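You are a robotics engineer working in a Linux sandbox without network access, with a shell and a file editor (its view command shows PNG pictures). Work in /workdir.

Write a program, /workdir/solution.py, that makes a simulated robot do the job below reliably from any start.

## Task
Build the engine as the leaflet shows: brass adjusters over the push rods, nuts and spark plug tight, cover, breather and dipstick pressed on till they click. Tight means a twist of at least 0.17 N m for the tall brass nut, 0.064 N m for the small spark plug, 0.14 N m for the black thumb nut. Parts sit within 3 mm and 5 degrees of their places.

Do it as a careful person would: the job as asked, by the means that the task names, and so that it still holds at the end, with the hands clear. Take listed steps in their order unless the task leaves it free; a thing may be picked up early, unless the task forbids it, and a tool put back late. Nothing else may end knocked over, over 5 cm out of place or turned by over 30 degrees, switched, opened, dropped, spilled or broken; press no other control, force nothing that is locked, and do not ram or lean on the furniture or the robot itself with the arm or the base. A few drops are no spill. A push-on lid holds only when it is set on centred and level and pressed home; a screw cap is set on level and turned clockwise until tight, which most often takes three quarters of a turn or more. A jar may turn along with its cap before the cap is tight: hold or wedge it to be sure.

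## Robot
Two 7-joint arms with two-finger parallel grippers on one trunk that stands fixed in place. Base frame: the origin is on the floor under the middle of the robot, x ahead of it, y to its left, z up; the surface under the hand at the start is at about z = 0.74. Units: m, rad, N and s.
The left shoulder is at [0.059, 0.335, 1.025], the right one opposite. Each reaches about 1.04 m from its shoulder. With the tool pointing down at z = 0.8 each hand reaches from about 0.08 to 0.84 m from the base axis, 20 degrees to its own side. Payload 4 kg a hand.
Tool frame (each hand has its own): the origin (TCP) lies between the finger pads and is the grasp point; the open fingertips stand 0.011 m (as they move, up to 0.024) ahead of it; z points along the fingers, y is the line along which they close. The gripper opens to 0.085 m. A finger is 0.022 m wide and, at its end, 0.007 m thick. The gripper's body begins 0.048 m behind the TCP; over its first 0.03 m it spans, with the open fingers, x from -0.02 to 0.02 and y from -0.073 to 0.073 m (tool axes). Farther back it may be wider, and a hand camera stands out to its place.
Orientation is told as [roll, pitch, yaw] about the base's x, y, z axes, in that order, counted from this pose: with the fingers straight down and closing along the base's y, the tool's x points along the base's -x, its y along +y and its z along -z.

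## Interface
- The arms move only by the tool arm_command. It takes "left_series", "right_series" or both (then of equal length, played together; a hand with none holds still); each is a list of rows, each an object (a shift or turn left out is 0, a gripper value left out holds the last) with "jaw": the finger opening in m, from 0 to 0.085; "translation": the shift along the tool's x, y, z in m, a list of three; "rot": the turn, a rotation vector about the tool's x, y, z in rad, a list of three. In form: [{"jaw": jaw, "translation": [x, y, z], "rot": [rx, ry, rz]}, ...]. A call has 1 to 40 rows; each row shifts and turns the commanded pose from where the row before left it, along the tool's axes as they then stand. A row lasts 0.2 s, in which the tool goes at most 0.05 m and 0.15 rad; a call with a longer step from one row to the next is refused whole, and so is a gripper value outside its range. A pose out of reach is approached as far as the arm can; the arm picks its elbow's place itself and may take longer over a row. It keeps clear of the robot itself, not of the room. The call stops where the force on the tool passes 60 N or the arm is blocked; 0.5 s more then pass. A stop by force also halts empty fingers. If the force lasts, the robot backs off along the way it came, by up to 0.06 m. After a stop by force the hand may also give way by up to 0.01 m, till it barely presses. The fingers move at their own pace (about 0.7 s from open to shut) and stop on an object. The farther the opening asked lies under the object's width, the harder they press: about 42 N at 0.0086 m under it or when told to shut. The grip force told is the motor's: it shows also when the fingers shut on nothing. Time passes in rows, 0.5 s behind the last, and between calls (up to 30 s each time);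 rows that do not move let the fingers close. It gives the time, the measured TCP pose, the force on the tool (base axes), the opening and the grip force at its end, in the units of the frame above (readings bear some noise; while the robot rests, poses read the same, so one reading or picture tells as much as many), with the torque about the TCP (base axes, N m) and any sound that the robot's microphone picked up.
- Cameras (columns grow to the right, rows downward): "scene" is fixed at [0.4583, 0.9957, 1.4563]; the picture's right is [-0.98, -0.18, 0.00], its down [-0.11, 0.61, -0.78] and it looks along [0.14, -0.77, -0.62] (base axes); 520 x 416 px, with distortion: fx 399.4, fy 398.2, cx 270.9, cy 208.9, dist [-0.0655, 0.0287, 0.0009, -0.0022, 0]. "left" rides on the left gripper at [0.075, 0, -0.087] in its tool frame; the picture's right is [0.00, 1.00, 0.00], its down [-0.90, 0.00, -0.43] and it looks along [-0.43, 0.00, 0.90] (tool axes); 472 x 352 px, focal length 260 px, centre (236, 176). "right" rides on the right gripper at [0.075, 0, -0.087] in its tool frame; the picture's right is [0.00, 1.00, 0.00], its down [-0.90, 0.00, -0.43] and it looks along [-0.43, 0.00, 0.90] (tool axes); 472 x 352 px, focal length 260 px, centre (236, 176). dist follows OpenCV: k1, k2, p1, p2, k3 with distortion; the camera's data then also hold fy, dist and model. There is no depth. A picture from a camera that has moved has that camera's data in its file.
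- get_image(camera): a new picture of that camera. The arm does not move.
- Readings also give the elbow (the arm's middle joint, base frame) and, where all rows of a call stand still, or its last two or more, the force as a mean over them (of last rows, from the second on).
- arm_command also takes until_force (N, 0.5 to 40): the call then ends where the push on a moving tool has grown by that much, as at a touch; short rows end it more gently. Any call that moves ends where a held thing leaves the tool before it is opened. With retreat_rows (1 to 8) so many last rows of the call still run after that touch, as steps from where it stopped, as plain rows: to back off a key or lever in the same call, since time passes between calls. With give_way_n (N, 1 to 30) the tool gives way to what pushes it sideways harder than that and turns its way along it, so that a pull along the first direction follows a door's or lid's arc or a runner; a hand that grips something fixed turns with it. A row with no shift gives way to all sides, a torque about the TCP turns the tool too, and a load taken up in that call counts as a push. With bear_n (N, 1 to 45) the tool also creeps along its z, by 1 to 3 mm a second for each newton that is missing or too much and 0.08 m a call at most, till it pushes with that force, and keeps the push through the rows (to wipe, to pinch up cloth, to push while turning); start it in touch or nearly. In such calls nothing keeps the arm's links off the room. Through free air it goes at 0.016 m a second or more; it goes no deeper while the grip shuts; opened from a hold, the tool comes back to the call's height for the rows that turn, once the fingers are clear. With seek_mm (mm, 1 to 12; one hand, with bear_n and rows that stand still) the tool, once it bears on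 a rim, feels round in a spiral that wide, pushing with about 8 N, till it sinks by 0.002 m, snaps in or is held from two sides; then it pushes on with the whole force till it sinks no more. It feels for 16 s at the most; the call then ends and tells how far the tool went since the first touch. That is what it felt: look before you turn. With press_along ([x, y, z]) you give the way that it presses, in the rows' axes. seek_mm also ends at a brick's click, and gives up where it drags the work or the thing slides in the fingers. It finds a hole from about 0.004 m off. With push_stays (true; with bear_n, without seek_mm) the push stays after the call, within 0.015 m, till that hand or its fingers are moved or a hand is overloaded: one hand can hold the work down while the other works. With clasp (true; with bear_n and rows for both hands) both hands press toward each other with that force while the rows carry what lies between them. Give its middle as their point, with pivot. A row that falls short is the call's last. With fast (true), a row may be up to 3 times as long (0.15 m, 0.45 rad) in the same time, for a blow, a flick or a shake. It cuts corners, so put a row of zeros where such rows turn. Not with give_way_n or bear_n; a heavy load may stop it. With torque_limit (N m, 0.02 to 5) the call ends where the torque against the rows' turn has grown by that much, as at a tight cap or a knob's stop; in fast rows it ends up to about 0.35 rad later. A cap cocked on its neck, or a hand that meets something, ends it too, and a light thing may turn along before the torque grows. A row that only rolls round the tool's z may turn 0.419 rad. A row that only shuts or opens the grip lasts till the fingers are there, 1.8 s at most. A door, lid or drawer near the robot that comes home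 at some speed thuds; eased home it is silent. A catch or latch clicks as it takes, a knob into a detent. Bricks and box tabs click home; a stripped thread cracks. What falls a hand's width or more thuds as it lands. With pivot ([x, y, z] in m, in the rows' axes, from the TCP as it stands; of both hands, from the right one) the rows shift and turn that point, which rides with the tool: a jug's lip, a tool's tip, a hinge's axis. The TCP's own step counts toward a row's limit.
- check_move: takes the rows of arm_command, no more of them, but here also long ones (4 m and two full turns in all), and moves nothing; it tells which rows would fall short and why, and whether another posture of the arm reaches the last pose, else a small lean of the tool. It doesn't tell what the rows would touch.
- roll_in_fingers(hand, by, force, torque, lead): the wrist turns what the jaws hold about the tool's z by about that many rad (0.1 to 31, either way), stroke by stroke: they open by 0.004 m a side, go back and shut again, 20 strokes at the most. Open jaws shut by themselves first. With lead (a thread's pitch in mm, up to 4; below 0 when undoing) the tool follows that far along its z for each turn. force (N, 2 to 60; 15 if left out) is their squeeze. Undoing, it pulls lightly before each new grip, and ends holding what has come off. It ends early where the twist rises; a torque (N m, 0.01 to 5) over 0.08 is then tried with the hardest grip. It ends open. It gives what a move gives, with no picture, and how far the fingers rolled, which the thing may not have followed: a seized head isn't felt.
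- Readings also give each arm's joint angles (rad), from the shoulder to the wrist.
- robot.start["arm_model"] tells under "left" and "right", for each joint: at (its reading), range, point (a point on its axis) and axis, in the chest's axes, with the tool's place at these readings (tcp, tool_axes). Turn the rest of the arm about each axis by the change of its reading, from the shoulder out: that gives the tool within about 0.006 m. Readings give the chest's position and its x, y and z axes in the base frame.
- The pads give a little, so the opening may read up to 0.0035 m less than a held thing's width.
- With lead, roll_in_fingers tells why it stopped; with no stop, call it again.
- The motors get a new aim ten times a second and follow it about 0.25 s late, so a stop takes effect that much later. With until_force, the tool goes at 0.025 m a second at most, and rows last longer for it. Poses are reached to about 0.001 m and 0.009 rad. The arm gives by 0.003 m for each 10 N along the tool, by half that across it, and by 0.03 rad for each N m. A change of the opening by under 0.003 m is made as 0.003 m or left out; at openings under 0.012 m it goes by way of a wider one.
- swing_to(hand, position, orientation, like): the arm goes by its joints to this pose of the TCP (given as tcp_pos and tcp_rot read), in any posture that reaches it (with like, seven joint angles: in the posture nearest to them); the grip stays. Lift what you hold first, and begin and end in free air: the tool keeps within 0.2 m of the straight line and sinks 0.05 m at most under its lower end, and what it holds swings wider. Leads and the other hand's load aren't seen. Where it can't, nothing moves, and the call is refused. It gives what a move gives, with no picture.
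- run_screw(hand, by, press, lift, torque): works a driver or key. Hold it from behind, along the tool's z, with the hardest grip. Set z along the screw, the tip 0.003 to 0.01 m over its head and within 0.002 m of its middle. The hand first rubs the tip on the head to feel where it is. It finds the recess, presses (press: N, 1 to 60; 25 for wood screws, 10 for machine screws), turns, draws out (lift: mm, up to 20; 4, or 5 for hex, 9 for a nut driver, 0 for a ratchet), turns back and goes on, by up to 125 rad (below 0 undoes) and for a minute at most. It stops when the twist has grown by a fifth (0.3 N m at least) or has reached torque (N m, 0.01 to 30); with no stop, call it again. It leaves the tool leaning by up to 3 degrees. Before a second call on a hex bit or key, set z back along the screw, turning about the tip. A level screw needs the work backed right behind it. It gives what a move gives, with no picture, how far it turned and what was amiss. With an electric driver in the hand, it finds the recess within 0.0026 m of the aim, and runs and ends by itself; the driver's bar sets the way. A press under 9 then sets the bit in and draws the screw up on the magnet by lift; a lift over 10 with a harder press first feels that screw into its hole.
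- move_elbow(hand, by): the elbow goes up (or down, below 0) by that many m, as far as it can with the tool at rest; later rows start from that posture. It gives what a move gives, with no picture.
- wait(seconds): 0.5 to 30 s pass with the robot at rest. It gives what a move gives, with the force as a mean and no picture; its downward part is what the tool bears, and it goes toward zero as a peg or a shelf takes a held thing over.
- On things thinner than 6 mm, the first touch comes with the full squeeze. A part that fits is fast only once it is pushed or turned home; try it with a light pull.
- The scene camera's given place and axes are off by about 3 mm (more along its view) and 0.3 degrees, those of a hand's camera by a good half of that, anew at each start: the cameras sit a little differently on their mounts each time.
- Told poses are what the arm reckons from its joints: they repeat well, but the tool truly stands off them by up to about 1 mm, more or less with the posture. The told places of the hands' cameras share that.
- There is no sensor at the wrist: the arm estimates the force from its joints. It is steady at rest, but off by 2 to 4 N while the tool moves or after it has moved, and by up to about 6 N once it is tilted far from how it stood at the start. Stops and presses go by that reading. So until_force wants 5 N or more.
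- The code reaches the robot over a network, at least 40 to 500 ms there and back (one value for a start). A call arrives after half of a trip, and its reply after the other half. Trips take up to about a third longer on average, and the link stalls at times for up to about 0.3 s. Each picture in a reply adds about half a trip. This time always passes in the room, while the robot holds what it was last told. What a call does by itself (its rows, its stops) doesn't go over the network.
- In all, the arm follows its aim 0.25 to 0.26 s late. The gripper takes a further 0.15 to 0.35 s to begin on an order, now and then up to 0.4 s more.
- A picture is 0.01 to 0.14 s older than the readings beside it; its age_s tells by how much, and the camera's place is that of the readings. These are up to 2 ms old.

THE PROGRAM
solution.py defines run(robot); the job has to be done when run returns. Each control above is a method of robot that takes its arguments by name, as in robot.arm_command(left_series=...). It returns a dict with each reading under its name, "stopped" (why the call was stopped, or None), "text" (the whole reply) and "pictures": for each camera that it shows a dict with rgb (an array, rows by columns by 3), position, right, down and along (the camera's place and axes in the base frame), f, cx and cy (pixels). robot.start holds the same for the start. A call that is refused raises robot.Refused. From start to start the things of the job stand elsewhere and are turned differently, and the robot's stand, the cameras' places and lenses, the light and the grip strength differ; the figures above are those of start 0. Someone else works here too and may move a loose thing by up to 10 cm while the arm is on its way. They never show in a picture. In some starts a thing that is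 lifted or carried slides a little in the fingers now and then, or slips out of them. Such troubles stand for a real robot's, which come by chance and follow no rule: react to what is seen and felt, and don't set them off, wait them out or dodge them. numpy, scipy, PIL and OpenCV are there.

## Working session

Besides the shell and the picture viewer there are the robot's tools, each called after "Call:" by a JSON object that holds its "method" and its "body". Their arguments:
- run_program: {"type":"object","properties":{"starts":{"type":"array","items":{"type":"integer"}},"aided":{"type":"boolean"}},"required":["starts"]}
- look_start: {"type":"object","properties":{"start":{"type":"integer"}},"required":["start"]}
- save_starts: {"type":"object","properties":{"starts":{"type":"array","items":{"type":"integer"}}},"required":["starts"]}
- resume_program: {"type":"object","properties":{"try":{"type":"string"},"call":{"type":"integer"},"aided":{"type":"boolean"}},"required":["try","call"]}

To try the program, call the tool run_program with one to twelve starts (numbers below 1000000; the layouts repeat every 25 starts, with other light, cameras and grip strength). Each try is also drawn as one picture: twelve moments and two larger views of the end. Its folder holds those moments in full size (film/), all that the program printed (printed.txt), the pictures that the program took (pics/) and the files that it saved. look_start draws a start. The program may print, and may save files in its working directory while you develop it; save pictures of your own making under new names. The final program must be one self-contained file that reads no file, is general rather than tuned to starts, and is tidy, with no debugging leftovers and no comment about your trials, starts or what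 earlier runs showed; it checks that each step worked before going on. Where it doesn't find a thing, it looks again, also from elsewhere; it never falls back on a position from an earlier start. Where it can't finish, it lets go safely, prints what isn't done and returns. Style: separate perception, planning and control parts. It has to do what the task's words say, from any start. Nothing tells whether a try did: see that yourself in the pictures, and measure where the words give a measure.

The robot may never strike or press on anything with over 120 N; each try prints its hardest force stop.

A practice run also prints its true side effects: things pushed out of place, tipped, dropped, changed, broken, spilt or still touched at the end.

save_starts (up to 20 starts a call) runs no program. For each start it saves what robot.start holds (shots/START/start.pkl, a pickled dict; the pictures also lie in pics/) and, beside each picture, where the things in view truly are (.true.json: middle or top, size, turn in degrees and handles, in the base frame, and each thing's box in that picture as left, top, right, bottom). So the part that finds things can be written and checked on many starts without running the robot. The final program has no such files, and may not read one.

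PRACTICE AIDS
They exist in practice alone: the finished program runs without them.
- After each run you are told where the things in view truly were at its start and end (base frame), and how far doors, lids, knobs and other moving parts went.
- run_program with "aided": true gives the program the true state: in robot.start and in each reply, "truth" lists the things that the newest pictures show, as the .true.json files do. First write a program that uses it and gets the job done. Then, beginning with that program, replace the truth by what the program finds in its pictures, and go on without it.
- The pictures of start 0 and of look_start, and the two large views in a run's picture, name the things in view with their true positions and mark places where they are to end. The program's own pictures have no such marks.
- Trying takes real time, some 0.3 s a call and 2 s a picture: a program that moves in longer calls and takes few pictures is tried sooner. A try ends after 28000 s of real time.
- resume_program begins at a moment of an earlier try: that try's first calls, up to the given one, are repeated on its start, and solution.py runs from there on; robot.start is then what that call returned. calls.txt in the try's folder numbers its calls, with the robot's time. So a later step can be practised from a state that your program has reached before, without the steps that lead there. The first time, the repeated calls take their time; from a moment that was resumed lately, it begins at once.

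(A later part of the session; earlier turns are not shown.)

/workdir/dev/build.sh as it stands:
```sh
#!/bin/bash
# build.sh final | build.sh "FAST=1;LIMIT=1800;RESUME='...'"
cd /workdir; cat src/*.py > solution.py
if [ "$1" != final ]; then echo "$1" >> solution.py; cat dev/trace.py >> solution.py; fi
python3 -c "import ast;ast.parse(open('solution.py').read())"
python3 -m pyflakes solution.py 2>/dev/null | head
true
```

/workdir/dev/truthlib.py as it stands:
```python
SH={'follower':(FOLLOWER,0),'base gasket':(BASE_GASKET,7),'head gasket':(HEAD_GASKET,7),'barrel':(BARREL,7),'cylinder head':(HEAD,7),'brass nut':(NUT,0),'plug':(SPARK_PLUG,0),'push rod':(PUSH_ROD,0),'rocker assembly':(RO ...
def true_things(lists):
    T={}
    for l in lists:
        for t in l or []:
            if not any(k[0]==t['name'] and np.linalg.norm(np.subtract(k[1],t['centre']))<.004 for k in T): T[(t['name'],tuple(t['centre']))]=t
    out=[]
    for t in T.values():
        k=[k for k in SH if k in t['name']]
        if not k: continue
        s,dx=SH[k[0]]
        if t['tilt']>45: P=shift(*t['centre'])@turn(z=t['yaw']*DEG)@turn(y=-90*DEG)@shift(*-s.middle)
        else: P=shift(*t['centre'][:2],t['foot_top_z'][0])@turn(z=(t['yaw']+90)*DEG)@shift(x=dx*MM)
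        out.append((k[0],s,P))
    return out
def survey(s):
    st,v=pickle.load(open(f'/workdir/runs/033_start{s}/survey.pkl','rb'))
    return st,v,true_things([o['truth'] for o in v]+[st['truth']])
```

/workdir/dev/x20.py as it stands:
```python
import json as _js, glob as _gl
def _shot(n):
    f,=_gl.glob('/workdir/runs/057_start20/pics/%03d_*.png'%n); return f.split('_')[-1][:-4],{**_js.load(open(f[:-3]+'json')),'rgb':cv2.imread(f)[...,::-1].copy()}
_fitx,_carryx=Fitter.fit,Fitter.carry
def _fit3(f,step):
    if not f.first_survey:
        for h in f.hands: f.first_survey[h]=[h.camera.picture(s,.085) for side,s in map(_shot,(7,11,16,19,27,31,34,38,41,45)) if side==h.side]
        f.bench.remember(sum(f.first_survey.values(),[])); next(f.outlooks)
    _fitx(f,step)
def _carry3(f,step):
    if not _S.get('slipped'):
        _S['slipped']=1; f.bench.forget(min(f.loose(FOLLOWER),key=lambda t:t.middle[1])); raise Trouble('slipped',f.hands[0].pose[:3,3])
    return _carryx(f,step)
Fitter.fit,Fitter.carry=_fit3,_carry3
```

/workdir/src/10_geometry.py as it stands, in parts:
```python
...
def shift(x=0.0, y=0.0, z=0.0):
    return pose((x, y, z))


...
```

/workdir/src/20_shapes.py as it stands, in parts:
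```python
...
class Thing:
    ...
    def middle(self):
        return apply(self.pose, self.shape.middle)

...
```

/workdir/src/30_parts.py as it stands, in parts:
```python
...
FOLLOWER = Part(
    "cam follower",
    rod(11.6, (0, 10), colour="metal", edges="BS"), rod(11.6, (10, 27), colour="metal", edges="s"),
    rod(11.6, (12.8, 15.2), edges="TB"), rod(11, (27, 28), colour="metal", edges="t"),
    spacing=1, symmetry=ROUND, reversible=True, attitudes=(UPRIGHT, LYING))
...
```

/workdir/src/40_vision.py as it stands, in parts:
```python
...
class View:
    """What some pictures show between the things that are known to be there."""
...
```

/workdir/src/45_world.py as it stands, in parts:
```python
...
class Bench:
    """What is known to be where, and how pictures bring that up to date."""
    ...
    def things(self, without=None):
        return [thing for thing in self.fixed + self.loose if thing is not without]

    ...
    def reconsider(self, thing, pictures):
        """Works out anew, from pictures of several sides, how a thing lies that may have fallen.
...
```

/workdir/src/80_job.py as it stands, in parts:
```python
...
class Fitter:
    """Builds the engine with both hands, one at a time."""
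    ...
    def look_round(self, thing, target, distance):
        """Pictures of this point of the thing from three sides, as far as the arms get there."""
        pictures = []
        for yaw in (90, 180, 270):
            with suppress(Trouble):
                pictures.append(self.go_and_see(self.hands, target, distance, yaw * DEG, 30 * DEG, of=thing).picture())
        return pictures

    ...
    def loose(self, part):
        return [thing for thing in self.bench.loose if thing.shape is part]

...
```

```bash
cd /workdir; for s in 17 20; do echo == $s; grep -v "_tap\|drift\|refine\|  !" runs/064_start$s/log.txt | cut -c1-200 | sed -n '6,70p' | grep -v "^  File\|^    "; done
```

```text
== 17
  48   127  locate_engine [570.0 100.1 740.0](0.0 0.0 -0.1)
  48   127  locate_engine -> True 0.79
  48   127 get_acquainted -> crankcase [569.6 100.2 740.0]; leaflet [808.7 235.1 741.0]; rack [700.2 -219.0 740.0]; gasket rest [701.4 404.3 740.0]; base gasket [707.4 332.0 752.0]; head gasket [706.7
  48   127 fit ===== 0 cam follower
  48   127   choose -> cam follower right [420.0 118.5 777.7]135/30 > [518.4 108.4 848.7]-165/30 final c1.9 w12 p14,9
  53   145   review -> cam follower lead 1.00 moved [ 0.6 -0.4  0. ] 0deg score 0.59 T[0.6 0.1 0. ] tilt 0/0
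  53   145   pick_up cam follower right [420.6 118.1 777.7]135/30 > [518.1 110.6 848.7]-180/30 final c1.8 w12 p14,9
  56   148    review -> cam follower lead 1.00 moved [-1.6  0.7  0. ] 0deg score 0.72 T[-1.   0.8  0. ] tilt 0/0
  61   158    grasp -> w 11.9 off [35.1 0.1 -62.3](0.0 0.1 0.2)
  61   158   insert 
  62   158     DROP cam follower [517.8 110.6 870.1]-180/30
  63   161     TROUBLE in _fly Trouble the cam follower slipped out
  67   166   take_stock [526.2 111.2 740. ] h0 ['cam follower']
  67   166    search -> cam follower [655.9 163.4 740.0] tilt 0 T[24.9 94.4 -6. ] tilt 0/0
  78   186    reconsider -> False cam follower [655.9 163.4 740.0] moved [0. 0. 0.] score 0.00 T[24.9 94.4 -6. ] tilt 0/0
  78   186    search -> cam follower [668.7 12.4 740.0] tilt 0 T[ 37.7 -56.6  -6. ] tilt 0/0
  91   217    reconsider -> False cam follower [668.7 12.4 740.0] moved [0. 0. 0.] score 0.00 T[ 37.7 -56.6  -6. ] tilt 0/0
  91   217    search -> cam follower [453.8 256.0 740.0] tilt 0 T[-73.2 146.  -63. ] tilt 1/0
 100   234    reconsider -> False cam follower [453.8 256.0 740.0] moved [0. 0. 0.] score 0.00 T[-73.2 146.  -63. ] tilt 1/0
 105   247   take_stock [526.2 111.2 740. ] h0 ['cam follower']
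 105   247    review -> barrel lead 1.00 moved [ 0.3 -4.2  0. ] 0deg score 0.77 T[ 0.5 -3.8  0. ] tilt 0/0
 105   247    search -> cam follower [677.0 171.9 740.0] tilt 0 T[150.   61.9 -63. ] tilt 1/0
 116   268    reconsider -> False cam follower [677.0 171.9 740.0] moved [0. 0. 0.] score 0.00 T[ 46.  102.9  -6. ] tilt 0/0
 116   268    search -> cam follower [393.4 234.4 740.0] tilt 0 T[-133.6  124.4  -63. ] tilt 1/0
 129   304    reconsider -> False cam follower [393.4 234.4 740.0] moved [0. 0. 0.] score 0.00 T[-133.6  124.4  -63. ] tilt 1/0
 129   304    search -> cam follower [399.7 221.2 740.0] tilt 0 T[-127.3  111.2  -63. ] tilt 1/0
 142   338    reconsider -> False cam follower [399.7 221.2 740.0] moved [0. 0. 0.] score 0.05 T[-127.3  111.2  -63. ] tilt 1/0
 145   341   take_stock [526.2 111.2 740. ] h0 ['cam follower']
 145   341    review -> barrel lead 1.00 moved [-1.1  3.5  0. ] 0deg score 0.74 T[-0.6 -0.3  0. ] tilt 0/0
 145   341    review -> rocker None moved [0. 0. 0.] 0deg score 0.39 T[0.7 0.5 0.2] tilt 0/0
 145   341   survey 
 179   426   take_stock [610.  50.] h0 ['cam follower', 'rocker']
 179   426    review -> breather lead 1.00 moved [-1.5 -2.1  0. ] 0deg score 0.68 
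 179   426    review -> cam follower lead 1.00 moved [-0.6 -3.3  0. ] 0deg score 0.63 T[-0.3 -3.6 -0. ] tilt 0/0
 179   426    search -> rocker [581.4 -211.9 740.0] tilt 0 T[-0.4 -0.7  0.2] tilt 0/0; cam follower [968.1 619.6 745.8] tilt 90 T[347.1 560.4 -14.2] tilt 0/90
 180   426 Traceback (most recent call last):
== 20
  48   128  locate_engine [570.3 51.3 740.0](0.0 0.0 0.2)
  48   128  locate_engine -> True 0.72
  48   128 get_acquainted -> crankcase [570.7 50.9 740.0]; leaflet [780.5 215.3 741.0]; rack [700.9 -270.3 740.0]; gasket rest [699.1 346.3 740.0]; base gasket [706.6 282.9 752.0]; head gasket [706.4 
  48   128 fit ===== 0 cam follower
  48   128   choose -> cam follower right [641.0 -252.5 777.7]150/30 > [519.4 59.2 848.7]-165/30 final c1.7 w12 p14,9
  53   144   review -> cam follower lead 1.00 moved [-1.   0.4  0. ] 0deg score 0.68 T[0.4 0.6 0. ] tilt 0/0
  53   144   pick_up cam follower right [640.1 -252.1 777.7]150/30 > [519.2 61.4 848.7]-180/30 final c1.6 w12 p14,9
  56   148    review -> cam follower lead 1.00 moved [-0.  -0.8  0. ] 0deg score 0.63 T[ 0.4 -0.2  0. ] tilt 0/0
  61   159    grasp -> w 11.5 off [35.1 -0.3 -61.9](0.2 0.0 0.3)
  61   159   insert 
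  62   159     DROP cam follower [519.1 61.4 870.0]-180/30
  63   164     TROUBLE in _fly Trouble the cam follower slipped out
  67   169   take_stock [526.8  60.7 740. ] h0 ['cam follower']
  67   169    review -> brass nut lead 1.00 moved [-0.1 -1.4  0. ] 3deg score 0.73 T[ 0.7  0.3 -0.1] tilt 90/90
  67   169    review -> thumb nut None moved [0. 0. 0.] 0deg score 0.29 T[1.3 0.9 0. ] tilt 0/0
  67   169    review -> cam follower lead 1.00 moved [-0.3 -1.2  0. ] 0deg score 0.65 T[-0.1  0.3  0. ] tilt 0/0
  67   169    search -> cam follower [661.7 -32.4 740.0] tilt 0 T[ -0.3 -35.4   0. ] tilt 0/0
  76   184    reconsider -> False cam follower [661.7 -32.4 740.0] moved [0. 0. 0.] score 0.03 T[ -0.3 -35.4   0. ] tilt 0/0
  76   184    search -> cam follower [660.4 114.2 740.0] tilt 0 T[ -1.6 111.2   0. ] tilt 0/0
  87   210    reconsider -> False cam follower [660.4 114.2 740.0] moved [0. 0. 0.] score 0.00 T[ -1.6 111.2   0. ] tilt 0/0
  87   210    search -> cam follower [648.4 -22.4 740.0] tilt 0 T[-13.6 -25.4   0. ] tilt 0/0
  98   238    reconsider -> False cam follower [648.4 -22.4 740.0] moved [0. 0. 0.] score 0.17 T[-13.6 -25.4   0. ] tilt 0/0
 103   253   take_stock [526.8  60.7 740. ] h0 ['cam follower', 'thumb nut']
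 103   253    review -> cam follower lead 1.00 moved [ 0.5 -0.3  0. ] 0deg score 0.59 T[0.4 0.  0. ] tilt 0/0
 103   253    search -> cam follower [678.2 -42.8 740.0] tilt 0 T[ 16.2 -45.8   0. ] tilt 0/0
 114   286    reconsider -> False cam follower [678.2 -42.8 740.0] moved [0. 0. 0.] score 0.07 T[ 16.2 -45.8   0. ] tilt 0/0
 114   286    search -> cam follower [445.4 177.4 740.0] tilt 0 T[-91.6 115.4 -72. ] tilt 89/0
 127   328    reconsider -> False cam follower [445.4 177.4 740.0] moved [0. 0. 0.] score 0.00 T[-91.6 115.4 -72. ] tilt 89/0
 127   328    search -> cam follower [688.4 124.3 745.8] tilt 90 T[ 13.2 116.6  -8.2] tilt 0/90
 138   362    reconsider -> False cam follower [688.4 124.3 745.8] moved [0. 0. 0.] score 0.00 T[ 13.2 116.6  -8.2] tilt 0/90
 141   366   take_stock [526.8  60.7 740. ] h0 ['cam follower', 'thumb nut']
 141   366    review -> cam follower lead 1.00 moved [-0. -0.  0.] 0deg score 0.59 T[0.4 0.  0. ] tilt 0/0
 141   366   survey 
 176   433   take_stock [610.  50.] h0 ['cam follower', 'thumb nut']
 176   433    review -> cam follower lead 1.00 moved [-0.5  0.   0. ] 0deg score 0.64 T[-0.1  0.1  0. ] tilt 0/0
 176   433    search -> thumb nut [435.2 -184.8 740.0] tilt 0 T[1.2 0.2 0. ] tilt 0/0; cam follower [389.7 516.8 745.8] tilt 90 T[-134.1  459.4  -80.2] tilt 89/90
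 187   478    reconsider -> True thumb nut [434.5 -184.8 740.0] moved [-0.7  0.1  0. ] score 0.75 T[0.5 0.2 0. ] tilt 0/0
 198   500    reconsider -> False cam follower [389.7 516.8 745.8] moved [0. 0. 0.] score 0.00 T[-134.1  459.4  -80.2] tilt 89/90
 198   500    search -> cam follower [364.9 506.1 745.8] tilt 90 T[-158.6  447.9  -80.2] tilt 89/90
 207   526    reconsider -> False cam follower [364.9 506.1 745.8] moved [0. 0. 0.] score 0.00 T[-158.6  447.9  -80.2] tilt 89/90
 207   526    search -> cam follower [1000.3 171.4 745.8] tilt 90 T[332.2 155.7  -8.2] tilt 0/90
 207   526    reconsider -> False cam follower [1000.3 171.4 745.8] moved [0. 0. 0.] score 0.00 T[332.2 155.7  -8.2] tilt 0/90
 208   526 Traceback (most recent call last):
```

```bash
cd /workdir && for s in 24 107; do echo == $s; grep -v "_tap\|drift\|refine\|  !" runs/064_start$s/log.txt | cut -c1-170 | sed -n '8,90p' | grep -v "^  File\|^    "; done
```

```text
== 24
  48   134 get_acquainted -> crankcase [569.7 99.4 740.0]; leaflet [834.4 331.0 741.0]; rack [699.4 -220.2 740.0]; gasket rest [700.3 394.9 740.0]; base gasket [707.0 331
  48   134 fit ===== 0 cam follower
  48   134   choose -> cam follower left [839.4 47.3 777.7]165/30 > [518.2 110.0 848.7]180/30 final c1.9 w12 p14,9
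  51   144   review -> cam follower lead 1.00 moved [ 0.8 -0.9  0. ] 0deg score 0.85 T[-0.5 -0.8  0. ] tilt 0/0
  51   144   pick_up cam follower left [840.3 46.4 777.7]165/30 > [518.2 110.0 848.7]180/30 final c1.6 w12 p14,9
  54   148    review -> cam follower lead 1.00 moved [1.  0.4 0. ] 0deg score 0.69 T[ 0.5 -0.3  0. ] tilt 0/0
  59   159    grasp -> w 12.1 off [34.2 -0.4 -59.9](0.0 -0.2 -0.0)
  59   159   insert 
  60   159     DROP cam follower [518.4 110.0 869.2]180/30
  61   164     TROUBLE in _fly Trouble the cam follower slipped out
  65   169   take_stock [526.4 110.4 740. ] h0 ['cam follower']
  65   169    review -> brass nut lead 1.00 moved [-0.9 -1.8  0. ] 4deg score 0.54 T[-0.7 -1.1 -0.3] tilt 90/76
  65   169    search -> cam follower [648.1 25.7 740.0] tilt 0 T[-11.9   3.7   8. ] tilt 90/0
  78   202    reconsider -> False cam follower [648.1 25.7 740.0] moved [0. 0. 0.] score 0.00 T[-11.9   3.7   8. ] tilt 90/0
  78   202    search -> cam follower [404.0 177.4 740.0] tilt 0 T[-123.    67.4  -63. ] tilt 1/0
  89   228    reconsider -> False cam follower [404.0 177.4 740.0] moved [0. 0. 0.] score 0.00 T[-123.    67.4  -63. ] tilt 1/0
  89   228    search -> cam follower [655.6 21.2 745.8] tilt 90 T[  6.1 -10.1  -0.2] tilt 90/90
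 100   254    reconsider -> False cam follower [655.6 21.2 745.8] moved [0. 0. 0.] score 0.00 T[  6.1 -10.1  -0.2] tilt 90/90
 105   270   take_stock [526.4 110.4 740. ] h0 ['cam follower']
 105   270    review -> cam follower lead 1.00 moved [ 0.5 -1.6  0. ] 3deg score 0.51 T[-0.2 -1.6 -0.2] tilt 90/90
 105   270    search -> cam follower [666.8 167.3 740.0] tilt 0 T[  6.8 145.3   8. ] tilt 90/0
 116   294    reconsider -> False cam follower [666.8 167.3 740.0] moved [0. 0. 0.] score 0.07 T[  6.8 145.3   8. ] tilt 90/0
 116   294    search -> cam follower [678.8 87.1 740.0] tilt 0 T[18.8 65.1  8. ] tilt 90/0
 125   312    reconsider -> False cam follower [678.8 87.1 740.0] moved [0. 0. 0.] score 0.00 T[18.8 65.1  8. ] tilt 90/0
 128   319   take_stock [526.4 110.4 740. ] h0 ['cam follower']
 128   319    review -> cam follower lead 1.00 moved [-0.  0.  0.] 0deg score 0.51 T[-0.2 -1.6 -0.2] tilt 90/90
 128   319   survey 
 162   388   take_stock [610.  50.] h0 ['cam follower']
 162   388    review -> cam follower lead 1.00 moved [-0.1  0.3  0. ] 1deg score 0.52 T[-0.4 -1.2 -0.2] tilt 90/90
 175   435   sight_at -> cam follower 0.72 (0.51/1.00) off [-0.0 -0.3 -1.3](0.1 0.0 0.0) T[-0.3 -0.4 -1.3] tilt 1/0
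 175   435  is_in_place -> True
 175   435 fit ===== 1 cam follower
 175   435   choose -> cam follower left [668.6 20.4 765.7]178/0 > [315.5 -187.8 765.7]60/0 aside c12.4 w12 p14,14
 178   441   review -> cam follower lead 1.00 moved [-0.   0.7  0. ] 1deg score 0.56 T[-0.4 -0.6 -0.2] tilt 90/90
 178   441   pick_up cam follower left [668.6 21.2 765.7]178/0 > [409.0 -80.0 765.7]180/0 aside c12.3 w12 p14,14
 181   446    review -> cam follower lead 1.00 moved [ 0.6 -0.3  0. ] 3deg score 0.64 T[ 0.2 -0.9 -0.2] tilt 90/90
 186   457    grasp -> w 11.5 off [-0.7 -0.1 -70.0](-0.1 -0.1 0.0)
 186   457   set_down [414.0 -80.0 745.8](-0.0 -90.0 -0.0)
 192   472   choose -> cam follower right [420.0 -80.0 765.2]180/-45 > [353.7 46.3 774.0]-45/45 aside c9.0 w12 p14,14
 197   486   review -> cam follower lead 1.00 moved [-0.2  0.8  0. ] 1deg score 0.65 T[-0.2 -0.2 -0.2] tilt 90/90
 197   486   pick_up cam follower right [419.7 -79.5 765.2]179/-45 > [353.7 46.3 774.0]-45/45 aside c9.0 w12 p14,14
 200   491    review -> cam follower lead 1.00 moved [-0.3 -0.5  0. ] 2deg score 0.60 T[-0.5 -0.8 -0.2] tilt 90/90
 205   503    grasp -> w 11.5 off [-49.9 -0.2 -49.6](0.3 -0.1 -0.2)
 205   503   set_down [340.0 60.0 740.0](0.0 0.0 0.0)
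 211   519   choose -> cam follower left [340.0 60.0 780.0]150/0 > [526.7 89.0 851.0]105/0 final c2.9 w12 p14,5
 217   538   review -> cam follower lead 1.00 moved [-0.4 -0.6  0. ] 0deg score 0.66 T[-0.4 -0.6  0. ] tilt 0/0
 217   538   pick_up cam follower right [339.6 59.4 780.0]-150/0 > [526.7 89.0 851.0]-75/0 final c2.9 w12 p14,5
 222   552    review -> cam follower lead 1.00 moved [0.5 0.3 0. ] 0deg score 0.66 T[ 0.2 -0.3  0. ] tilt 0/0
 227   564    grasp -> w 12.1 off [0.2 0.2 -70.6](0.2 0.1 0.0)
 227   564   insert 
 230   568    sight_load -> 0.49/1.00 mid [-0.1 -0.   0. ] turn [ 0.  0. -0.] T[ 0.3 -0.3 -0.2] tilt 1/0
 235   577    gauge -> rim off -0.7
 235   577    ease_in mouth [526.8 89.6 859.3]-75/0 depth 14.5
 238   583    ease_in -> True at [ 0.1 -0.4] rel bottom -0.4
 241   587   sight_at -> cam follower 0.63 (0.40/1.00) off [0.2 0.2 -0.1](-0.0 0.0 0.0) T[-0.1 -0.9 -0.1] tilt 1/0
 241   587  is_in_place -> True
 244   596 END real 785 cpu 220
== 107
  48   126 get_acquainted -> crankcase [569.7 99.9 740.0]; leaflet [780.0 219.8 741.0]; rack [699.6 -219.6 740.0]; gasket rest [699.0 394.8 740.0]; base gasket [706.4 331
  48   126 fit ===== 0 cam follower
  48   126   choose -> cam follower right [796.9 -277.7 777.7]-135/30 > [518.2 110.3 848.7]-180/30 final c1.7 w12 p14,9
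  53   142   review -> cam follower lead 1.00 moved [-0.   0.8  0. ] 0deg score 0.54 T[-1.2  1.1  0. ] tilt 0/0
  53   142   pick_up cam follower right [796.8 -276.9 777.7]-135/30 > [518.2 110.3 848.7]-180/30 final c1.7 w12 p14,9
  56   146    review -> cam follower lead 1.00 moved [ 0.3 -1.1  0. ] 0deg score 0.76 T[-0.8  0.   0. ] tilt 0/0
  61   156    grasp -> w 12.0 off [34.3 -0.6 -60.4](-0.1 -0.2 -0.2)
  61   156   insert 
  62   156     DROP cam follower [518.6 110.3 869.7]-180/30
  63   162     TROUBLE in _fly Trouble the cam follower slipped out
  67   167   take_stock [526.6 110.2 740. ] h0 ['cam follower']
  67   167    search -> cam follower [664.0 168.1 740.0] tilt 0 T[137.   58.1 -63. ] tilt 1/0
  78   189    reconsider -> False cam follower [664.0 168.1 740.0] moved [0. 0. 0.] score 0.10 T[137.   58.1 -63. ] tilt 1/0
  83   204   take_stock [526.6 110.2 740. ] h0 ['cam follower']
  83   204    search -> cam follower [456.5 -22.6 745.8] tilt 90 T[ -63.9 -120.2  -71.2] tilt 1/90
  96   237    reconsider -> False cam follower [456.5 -22.6 745.8] moved [0. 0. 0.] score 0.00 T[ -63.9 -120.2  -71.2] tilt 1/90
 101   252   take_stock [526.6 110.2 740. ] h0 ['cam follower']
 101   252   survey 
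 135   314   take_stock [610.  50.] h0 ['cam follower']
 135   314    review -> cam follower lead 1.00 moved [ 0.1 -0.7  0. ] 0deg score 0.71 T[-0.7 -0.1  0. ] tilt 0/0
 135   314    search -> cam follower [307.3 429.2 745.8] tilt 90 T[-216.1  332.7  -71.2] tilt 1/90
 144   339    reconsider -> False cam follower [307.3 429.2 745.8] moved [0. 0. 0.] score 0.00 T[-216.1  332.7  -71.2] tilt 1/90
 144   339    search -> cam follower [281.7 369.6 745.8] tilt 90 T[-242.8  273.4  -71.2] tilt 1/90
 159   387    reconsider -> False cam follower [281.7 369.6 745.8] moved [0. 0. 0.] score 0.00 T[-242.8  273.4  -71.2] tilt 1/90
 159   387    search -> cam follower [1008.2 212.3 745.8] tilt 90 T[475.4  89.6 -71.2] tilt 1/90
 159   387    reconsider -> False cam follower [1008.2 212.3 745.8] moved [0. 0. 0.] score 0.00 T[475.4  89.6 -71.2] tilt 1/90
 172   430   sight_at -> cam follower 0.67 (0.46/1.00) off [0.1 -0.2 -0.7](-0.0 -0.0 -0.0) T[-0.3  0.2 -0.7] tilt 1/0
 172   430  is_in_place -> True
 172   430 fit ===== 1 cam follower
 172   430   choose -> cam follower right [522.3 -248.1 780.0]-75/0 > [526.7 89.3 851.0]-75/0 final c2.8 w12 p14,5
 175   435   review -> cam follower lead 1.00 moved [0.2 0.5 0. ] 0deg score 0.58 T[-0.5  0.3  0. ] tilt 0/0
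 175   435   pick_up cam follower right [522.5 -247.7 780.0]-75/0 > [526.7 89.3 851.0]-75/0 final c2.8 w12 p14,5
 178   439    review -> cam follower lead 1.00 moved [-0.4  0.1  0. ] 0deg score 0.70 T[-0.9  0.4  0. ] tilt 0/0
 183   450    grasp -> w 12.0 off [0.1 -0.5 -69.7](-0.2 -0.0 0.0)
 183   450   insert 
 186   454    sight_load -> 0.55/1.00 mid [-0.1 -0.   0. ] turn [-0.  0. -0.] T[ 0.1 -0.  -0.1] tilt 0/0
 191   463    gauge -> rim off -0.6
 191   463    ease_in mouth [526.2 90.8 860.0]-75/0 depth 15.2
 194   468    ease_in -> True at [ 0.2 -0.3] rel bottom 0.7
 197   472   sight_at -> cam follower 0.67 (0.45/1.00) off [0.2 0.0 -0.1](0.0 0.0 -0.0) T[-0.1 -0.6 -0.1] tilt 1/0
 197   472  is_in_place -> True
 200   481 END real 763 cpu 265
```

```bash
cd /workdir && cat dev/xchg.py | cut -c1-250; cat dev/x20b.py | cut -c1-250; sed -n '60,70p' runs/064_start20/calls.txt; sed -n '60,70p' runs/064_start17/calls.txt
```

```text
_wrap(Fitter,'look_for_changes',lambda f:'',lambda r,b,f:'missing %s real %.0f'%([p.name for p in f.bench.missing()],_tm.time()-_S['t0']))
exec(open('/workdir/dev/x20.py').read())
60 156.6 s arm_command
61 158.8 s arm_command
62 159.2 s check_move
63 163.9 s arm_command
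64 166.6 s arm_command
65 166.9 s check_move
66 168.7 s arm_command
67 169.0 s get_image
68 172.9 s check_move
69 176.1 s arm_command
70 176.4 s get_image
60 156.0 s arm_command
61 158.0 s arm_command
62 158.2 s check_move
63 161.4 s arm_command
64 163.9 s arm_command
65 164.0 s check_move
66 165.7 s arm_command
67 165.8 s get_image
68 166.7 s check_move
69 173.4 s arm_command
70 173.5 s check_move
```

```bash
cd /workdir && cat dev/x20.py | cut -c1-250; cat > dev/x64.py <<'E'
_fit1 = Fitter.fit
def _fit_x(f, step):
    if not _S.get('x'):
        _S['x'] = 1; b = f.bench
        b.at_first = View([], map(copy.copy, b.things()))
        t = min(f.loose(FOLLOWER), key=lambda t: t.middle[1]); t.pose = shift(.541, .066, .82)
        Bench._is_mirage = lambda *a, **k: False
        b.reconsider(t, f.look_round(t, t.middle, f.CLOSE + t.shape.radius / 2))
        f.first_survey = {h: [] for h in f.hands}
    _fit1(f, step)
Fitter.fit = _fit_x
E
dev/build.sh "FAST=1;STOP=1;LIMIT=300;RESUME='/workdir/runs/064_start20/state0.pkl';X='x64'"
```

```text
import json as _js, glob as _gl
def _shot(n):
    f,=_gl.glob('/workdir/runs/057_start20/pics/%03d_*.png'%n); return f.split('_')[-1][:-4],{**_js.load(open(f[:-3]+'json')),'rgb':cv2.imread(f)[...,::-1].copy()}
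_fitx,_carryx=Fitter.fit,Fitter.carry
def _fit3(f,step):
    if not f.first_survey:
        for h in f.hands: f.first_survey[h]=[h.camera.picture(s,.085) for side,s in map(_shot,(7,11,16,19,27,31,34,38,41,45)) if side==h.side]
        f.bench.remember(sum(f.first_survey.values(),[])); next(f.outlooks)
    _fitx(f,step)
def _carry3(f,step):
    if not _S.get('slipped'):
        _S['slipped']=1; f.bench.forget(min(f.loose(FOLLOWER),key=lambda t:t.middle[1])); raise Trouble('slipped',f.hands[0].pose[:3,3])
    return _carryx(f,step)
Fitter.fit,Fitter.carry=_fit3,_carry3
```

Call:
{"method": "resume_program", "body": {"try": "064_start20", "call": 66, "aided": true}}

```text
start 20: the program ran to its end; ended at 336 s after 76 calls; force stops 0; side effects: none; picture: runs/065_start20/film.png
truly, at the start (base frame, m): cam follower middle [0.647, -0.257, 0.754], turned 159.0 degrees; push rod middle [0.7, -0.291, 0.791], turned -90.0 degrees; cam follower middle [0.662, 0.003, 0.754], turned -65.0 degrees; push rod middle [0.7, -0.333, 0.791], turned -90.0 degrees; yellow base gasket middle [0.7, 0.282, 0.753], turned -88.0 degrees; cylinder barrel middle [0.475, 0.249, 0.768], turned 101.0 degrees; copper head gasket middle [0.7, 0.418, 0.753], turned -93.0 degrees; finned cylinder head middle [0.435, 0.471, 0.774], turned 24.0 degrees; rocker assembly middle [0.615, -0.493, 0.756], turned -106.0 degrees; tall brass nut middle [0.798, -0.346, 0.751], turned 54.0 degrees; tall brass nut middle [0.702, 0.035, 0.751], turned 88.0 degrees; tall brass nut middle [0.435, -0.291, 0.751], turned 135.0 degrees; tall brass nut middle [0.387, -0.024, 0.751], turned -179.0 degrees; small spark plug middle [0.7, -0.249, 0.78], turned -90.0 degrees; black thumb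 nut middle [0.434, -0.185, 0.747], turned -73.0 degrees; red rocker cover middle [0.57, -0.396, 0.762], turned -21.0 degrees
truly, at the end (base frame, m): cam follower middle [0.527, 0.061, 0.817], turned -70.0 degrees; yellow base gasket middle [0.7, 0.282, 0.753], turned -88.0 degrees; copper head gasket middle [0.7, 0.418, 0.753], turned -93.0 degrees; finned cylinder head middle [0.435, 0.471, 0.774], turned 24.0 degrees; tall brass nut middle [0.702, 0.035, 0.751], turned 88.0 degrees; tall brass nut middle [0.435, -0.291, 0.751], turned 135.0 degrees; tall brass nut middle [0.387, -0.024, 0.751], turned -179.0 degrees; black thumb nut middle [0.434, -0.185, 0.747], turned -73.0 degrees; red rocker cover middle [0.57, -0.396, 0.762], turned -21.0 degrees; yellow dipstick middle [0.601, -0.306, 0.749], turned -22.0 degrees
Stopped: practice stop. Not done: cam follower.
```

```bash
cd /workdir && grep -v "_tap\|drift\|refine" runs/065_start20/log.txt | cut -c1-170 | head -40; dev/build.sh final; awk 'length>120' solution.py | head; cp solution.py dev/versions/final_v5.py; rm -rf dev/versions/src_v5; cp -r src dev/versions/src_v5; wc -l solution.py; grep -n "print(" solution.py
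```

```text
  60   191 reconsider -> True cam follower [522.4 64.0 825.8] moved [-4.6 -2.7 -8.2] score 0.66 T[-0.6  1.3 -0.2] tilt 89/90
  60   191 fit ===== 0 cam follower
  60   191   choose -> cam follower right [516.5 64.3 845.2]177/45 > [353.7 -106.3 774.0]-135/-45 aside c8.7 w12 p9,14
  65   211   review -> cam follower lead 1.00 moved [ 0.4 -0.8  0. ] 1deg score 0.68 T[-0.2  0.5 -0.2] tilt 89/90
  65   211   pick_up cam follower right [516.8 63.1 845.2]178/45 > [349.7 -103.2 774.0]-120/-45 aside c8.7 w12 p9,14
  69   218    review -> cam follower lead 1.00 moved [ 0.1 -0.2  0. ] 1deg score 0.64 T[-0.1  0.3 -0.2] tilt 89/90
  74   229    grasp -> w 12.0 off [50.5 0.1 -49.7](0.3 0.2 -0.0)
  74   229   set_down [340.0 -120.0 740.0](0.0 0.0 0.0)
  76   233       ! move_elbow ['by 0.04']
  82   248   choose -> cam follower left [346.0 -114.0 777.7]45/30 > [519.2 61.4 848.7]-180/30 final c1.8 w12 p14,9
  87   262   review -> cam follower lead 1.00 moved [-1.3 -1.7  0. ] 0deg score 0.64 T[-1.3 -0.7  0. ] tilt 180/0
  87   262   pick_up cam follower right [344.7 -127.7 777.7]-45/30 > [519.4 59.2 848.7]-165/30 final c1.8 w12 p14,9
  92   276    review -> cam follower lead 1.00 moved [ 2.5 -0.3  0. ] 0deg score 0.82 T[ 1.2 -1.   0. ] tilt 180/0
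  97   286    grasp -> w 12.0 off [34.8 -0.4 -61.3](0.2 0.3 -0.3)
  97   286   insert 
 100   291    sight_load -> 0.61/1.00 mid [-0.5  0.  -0.2] turn [ 0. -0. -0.] T[-1.  -0.6  0.4] tilt 179/0
 105   300    gauge -> rim off -0.8
 105   300    ease_in mouth [518.8 58.4 858.3]-165/30 depth 11.0
 109   306     _feel_for_hole first [ 0.4  0.  -0.3]
 118   323    ease_in -> True at [-1.2 -0.7] rel bottom 0.1
 121   327   sight_at -> cam follower 0.53 (0.28/1.00) off [-0.4 -0.4 0.4](0.1 -0.1 -0.0) T[ 0.2 -0.   0.4] tilt 179/0
 121   327  is_in_place -> True
 124   336 END real 128 cpu 10
2500 solution.py
2124:                print(f"{step.part.name}: {trouble}")
2149:                print(f"While withdrawing: {trouble}")
2499:        print(f"Stopped: {trouble}. Not done: {', '.join(step.part.name for step in fitter.to_do)}.")
```

Call:
{"method": "run_program", "body": {"starts": [400,401,402,424]}}

```text
start 400: the program ran to its end; ended at 2781 s after 833 calls; force stops 0; side effects: none; picture: runs/066_start400/film.png
truly, at the start (base frame, m): cam follower middle [0.645, -0.145, 0.754], turned 8.0 degrees; push rod middle [0.7, -0.241, 0.791], turned -90.0 degrees; push rod middle [0.7, -0.283, 0.791], turned -90.0 degrees; yellow base gasket middle [0.696, 0.338, 0.753], turned -87.0 degrees; cylinder barrel middle [0.387, 0.252, 0.768], turned 81.0 degrees; copper head gasket middle [0.702, 0.474, 0.753], turned -94.0 degrees; finned cylinder head middle [0.385, 0.512, 0.774], turned 133.0 degrees; rocker assembly middle [0.574, -0.331, 0.756], turned -54.0 degrees; tall brass nut middle [0.588, -0.218, 0.751], turned 94.0 degrees; tall brass nut middle [0.744, -0.042, 0.751], turned -145.0 degrees; tall brass nut middle [0.636, -0.405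, 0.751], turned -138.0 degrees; tall brass nut middle [0.738, 0.092, 0.751], turned -175.0 degrees; small spark plug middle [0.7, -0.199, 0.78], turned -90.0 degrees; black thumb nut middle [0.715, 0.002, 0.747], turned -7.0 degrees; red rocker cover middle [0.836, -0.054, 0.762], turned 60.0 degrees; blue breather middle [0.414, -0.179, 0.754], turned -19.0 degrees
truly, at the end (base frame, m): yellow base gasket middle [0.563, 0.1, 0.821], turned -90.0 degrees; cylinder barrel middle [0.563, 0.1, 0.849], turned -90.0 degrees; copper head gasket middle [0.564, 0.1, 0.878], turned -90.0 degrees; finned cylinder head middle [0.563, 0.1, 0.913], turned -90.0 degrees; tall brass nut middle [0.6, 0.14, 0.92], turned -68.0 degrees; tall brass nut middle [0.54, 0.14, 0.92], turned 113.0 degrees; red rocker cover middle [0.547, 0.1, 0.935], turned 90.0 degrees; blue breather middle [0.6, -0.008, 0.824], turned -19.0 degrees; yellow dipstick middle [0.538, -0.008, 0.823], turned -88.0 degrees
brass nut: the fingers met something at the brass nut
rocker: the rocker is not where it was
rocker: no rocker is in sight and within reach

start 401: the program ran to its end; ended at 2851 s after 815 calls; force stops 0; side effects: none; picture: runs/066_start401/film.png
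truly, at the start (base frame, m): cam follower middle [0.649, -0.217, 0.754], turned 10.0 degrees; push rod middle [0.7, -0.241, 0.791], turned -90.0 degrees; cam follower middle [0.74, 0.196, 0.754], turned -102.0 degrees; push rod middle [0.7, -0.283, 0.791], turned -90.0 degrees; yellow base gasket middle [0.7, 0.332, 0.753], turned -88.0 degrees; cylinder barrel middle [0.487, 0.361, 0.768], turned -121.0 degrees; copper head gasket middle [0.704, 0.472, 0.753], turned -91.0 degrees; finned cylinder head middle [0.462, 0.539, 0.774], turned -134.0 degrees; rocker assembly middle [0.483, -0.374, 0.756], turned -62.0 degrees; tall brass nut middle [0.416, -0.08, 0.751], turned -108.0 degrees; tall brass nut middle [0.387, 0.012, 0.751], turned -93.0 degrees; tall brass nut middle [0.485, -0.305, 0.751], turned 19.0 degrees; tall brass nut middle [0.683, 0.067, 0.751], turned -27.0 degrees; small spark plug middle [0.7, -0.199, 0.78], turned -90.0 degrees; black thumb nut middle [0.558, -0.292, 0.747], turned -102.0 degrees; red rocker cover middle [0.814, -0.315, 0.762], turned -142.0 degrees
truly, at the end (base frame, m): yellow base gasket middle [0.563, 0.1, 0.821], turned -90.0 degrees; cylinder barrel middle [0.563, 0.1, 0.849], turned -90.0 degrees; copper head gasket middle [0.562, 0.101, 0.878], turned -90.0 degrees; finned cylinder head middle [0.564, 0.101, 0.913], turned -90.0 degrees; tall brass nut middle [0.6, 0.14, 0.92], turned -34.0 degrees; tall brass nut middle [0.54, 0.06, 0.92], turned -102.0 degrees; tall brass nut middle [0.6, 0.06, 0.92], turned -84.0 degrees; tall brass nut middle [0.54, 0.14, 0.92], turned 85.0 degrees; small spark plug middle [0.601, 0.101, 0.927], turned -42.0 degrees; red rocker cover middle [0.548, 0.101, 0.935], turned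 -90.0 degrees; blue breather middle [0.6, -0.008, 0.824], turned -1.0 degrees; yellow dipstick middle [0.538, -0.008, 0.823], turned -87.0 degrees
brass nut: the brass nut slipped out
brass nut: the brass nut slipped out
brass nut: the brass nut slipped out
brass nut: the fingers did not close on the brass nut as they should

start 402: the program ran to its end; ended at 2412 s after 716 calls; force stops 0; side effects: none; picture: runs/066_start402/film.png
truly, at the start (base frame, m): cam follower middle [0.511, -0.269, 0.754], turned 109.0 degrees; push rod middle [0.75, -0.291, 0.791], turned -90.0 degrees; cam follower middle [0.803, -0.062, 0.754], turned -166.0 degrees; push rod middle [0.75, -0.333, 0.791], turned -90.0 degrees; yellow base gasket middle [0.75, 0.282, 0.753], turned -88.0 degrees; cylinder barrel middle [0.549, 0.309, 0.768], turned 88.0 degrees; copper head gasket middle [0.75, 0.418, 0.753], turned -93.0 degrees; finned cylinder head middle [0.558, 0.472, 0.774], turned -98.0 degrees; rocker assembly middle [0.551, -0.158, 0.756], turned 129.0 degrees; tall brass nut middle [0.545, -0.404, 0.751], turned 136.0 degrees; tall brass nut middle [0.524, -0.062, 0.751], turned 5.0 degrees; tall brass nut middle [0.487, -0.121, 0.751], turned -4.0 degrees; tall brass nut middle [0.683, -0.317, 0.751], turned 153.0 degrees; small spark plug middle [0.75, -0.249, 0.78], turned -90.0 degrees; black thumb nut middle [0.592, -0.302, 0.747], turned 74.0 degrees; red rocker cover middle [0.902, -0.37, 0.762], turned -19.0 degrees
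truly, at the end (base frame, m): yellow base gasket middle [0.613, 0.05, 0.821], turned -90.0 degrees; cylinder barrel middle [0.613, 0.05, 0.849], turned -90.0 degrees; copper head gasket middle [0.612, 0.051, 0.878], turned -90.0 degrees; finned cylinder head middle [0.613, 0.05, 0.913], turned -90.0 degrees; tall brass nut middle [0.65, 0.09, 0.92], turned 85.0 degrees; tall brass nut middle [0.65, 0.01, 0.92], turned -117.0 degrees; tall brass nut middle [0.59, 0.09, 0.92], turned 115.0 degrees; small spark plug middle [0.65, 0.05, 0.927], turned -30.0 degrees; red rocker cover middle [0.597, 0.05, 0.935], turned 90.0 degrees; yellow dipstick middle [0.588, -0.058, 0.823], turned -89.0 degrees

start 424: the program ran to its end; ended at 2712 s after 711 calls; force stops 0; side effects: none; picture: runs/066_start424/film.png
truly, at the start (base frame, m): cam follower middle [0.849, 0.045, 0.754], turned -109.0 degrees; push rod middle [0.7, -0.241, 0.791], turned -90.0 degrees; cam follower middle [0.66, 0.022, 0.746], turned -89.0 degrees; push rod middle [0.7, -0.283, 0.791], turned -90.0 degrees; yellow base gasket middle [0.7, 0.332, 0.753], turned -88.0 degrees; cylinder barrel middle [0.384, 0.252, 0.768], turned -24.0 degrees; copper head gasket middle [0.7, 0.468, 0.753], turned -93.0 degrees; finned cylinder head middle [0.515, 0.513, 0.774], turned -10.0 degrees; rocker assembly middle [0.489, -0.291, 0.756], turned -119.0 degrees; tall brass nut middle [0.777, 0.012, 0.751], turned -27.0 degrees; tall brass nut middle [0.444, 0.025, 0.751], turned -167.0 degrees; tall brass nut middle [0.475, -0.231, 0.751], turned -60.0 degrees; tall brass nut middle [0.819, -0.239, 0.751], turned -47.0 degrees; small spark plug middle [0.7, -0.199, 0.78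], turned -90.0 degrees; black thumb nut middle [0.689, 0.091, 0.747], turned 45.0 degrees; red rocker cover middle [0.362, -0.301, 0.762], turned 23.0 degrees
truly, at the end (base frame, m): yellow base gasket middle [0.563, 0.1, 0.821], turned -90.0 degrees; cylinder barrel middle [0.563, 0.1, 0.849], turned -90.0 degrees; copper head gasket middle [0.563, 0.1, 0.878], turned -90.0 degrees; finned cylinder head middle [0.564, 0.101, 0.913], turned -90.0 degrees; tall brass nut middle [0.6, 0.06, 0.92], turned -105.0 degrees; tall brass nut middle [0.6, 0.14, 0.92], turned -70.0 degrees; small spark plug middle [0.601, 0.1, 0.927], turned -47.0 degrees; red rocker cover middle [0.548, 0.101, 0.935], turned 90.0 degrees; blue breather middle [0.6, -0.008, 0.824], turned 10.0 degrees; yellow dipstick middle [0.538, -0.008, 0.823], turned -59.0 degrees
brass nut: the fingers did not close on the brass nut as they should
```

```bash
cd /workdir; cat dev/sheet.py; ls runs/066_start400 runs/066_start400/film | head -40
```

```text
"""for each run: crops round the engine from the program's pictures that look at it late in the build"""
import sys,glob,json,cv2,numpy as np
rows=[]
for arg in sys.argv[1:]:
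    d,x,y=arg.split(','); top=np.array([float(x)-.02,float(y),.925]); ims=[]
    for f in sorted(glob.glob(f'/workdir/runs/{d}/pics/*.png'),key=lambda f:int(f.split('/')[-1].split('_')[0])):
        if 'scene' in f: continue
        j=json.load(open(f[:-3]+'json')); v=top-np.array(j['position']); z=v@j['along']
        if z<.05 or np.linalg.norm(v)>.3: continue
        u,w=j['cx']+j['f']*(v@j['right'])/z,j['cy']+j['f']*(v@j['down'])/z
        if 20<u<452 and 10<w<340: ims.append((f,u,w,z))
    row=[]
    for f,u,w,z in ims[-12:]:
        n=int(min(j['f']*.15/z,300)); im=cv2.resize(cv2.getRectSubPix(cv2.imread(f),(n,n),(float(u),float(w))),(230,230),interpolation=cv2.INTER_CUBIC)
        im=(255*(im/255)**.7).astype(np.uint8); cv2.putText(im,d[9:]+':'+f.split('/')[-1][:3],(3,14),0,.5,(0,255,255),1); row.append(im)
    rows+=[np.hstack(row[:6]),np.hstack(row[6:])]
cv2.imwrite('/tmp/s.png',np.vstack(rows))
runs/066_start400:
calls.txt
film
film.png
pics
printed.txt
solution.py

runs/066_start400/film:
00_0s.png
01_48s.png
02_112s.png
03_183s.png
04_304s.png
05_472s.png
06_783s.png
07_1213s.png
08_1564s.png
09_1953s.png
10_2285s.png
11_2781s.png
```

```bash
cd /workdir && python3 dev/sheet.py 066_start400,.563,.1 066_start401,.563,.1 066_start402,.613,.05 && cp /tmp/s.png /tmp/s1.png && python3 dev/sheet.py 066_start424,.563,.1 063_start317,.563,.1 && cp /tmp/s.png /tmp/s2.png
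```

```text
(no output)
```

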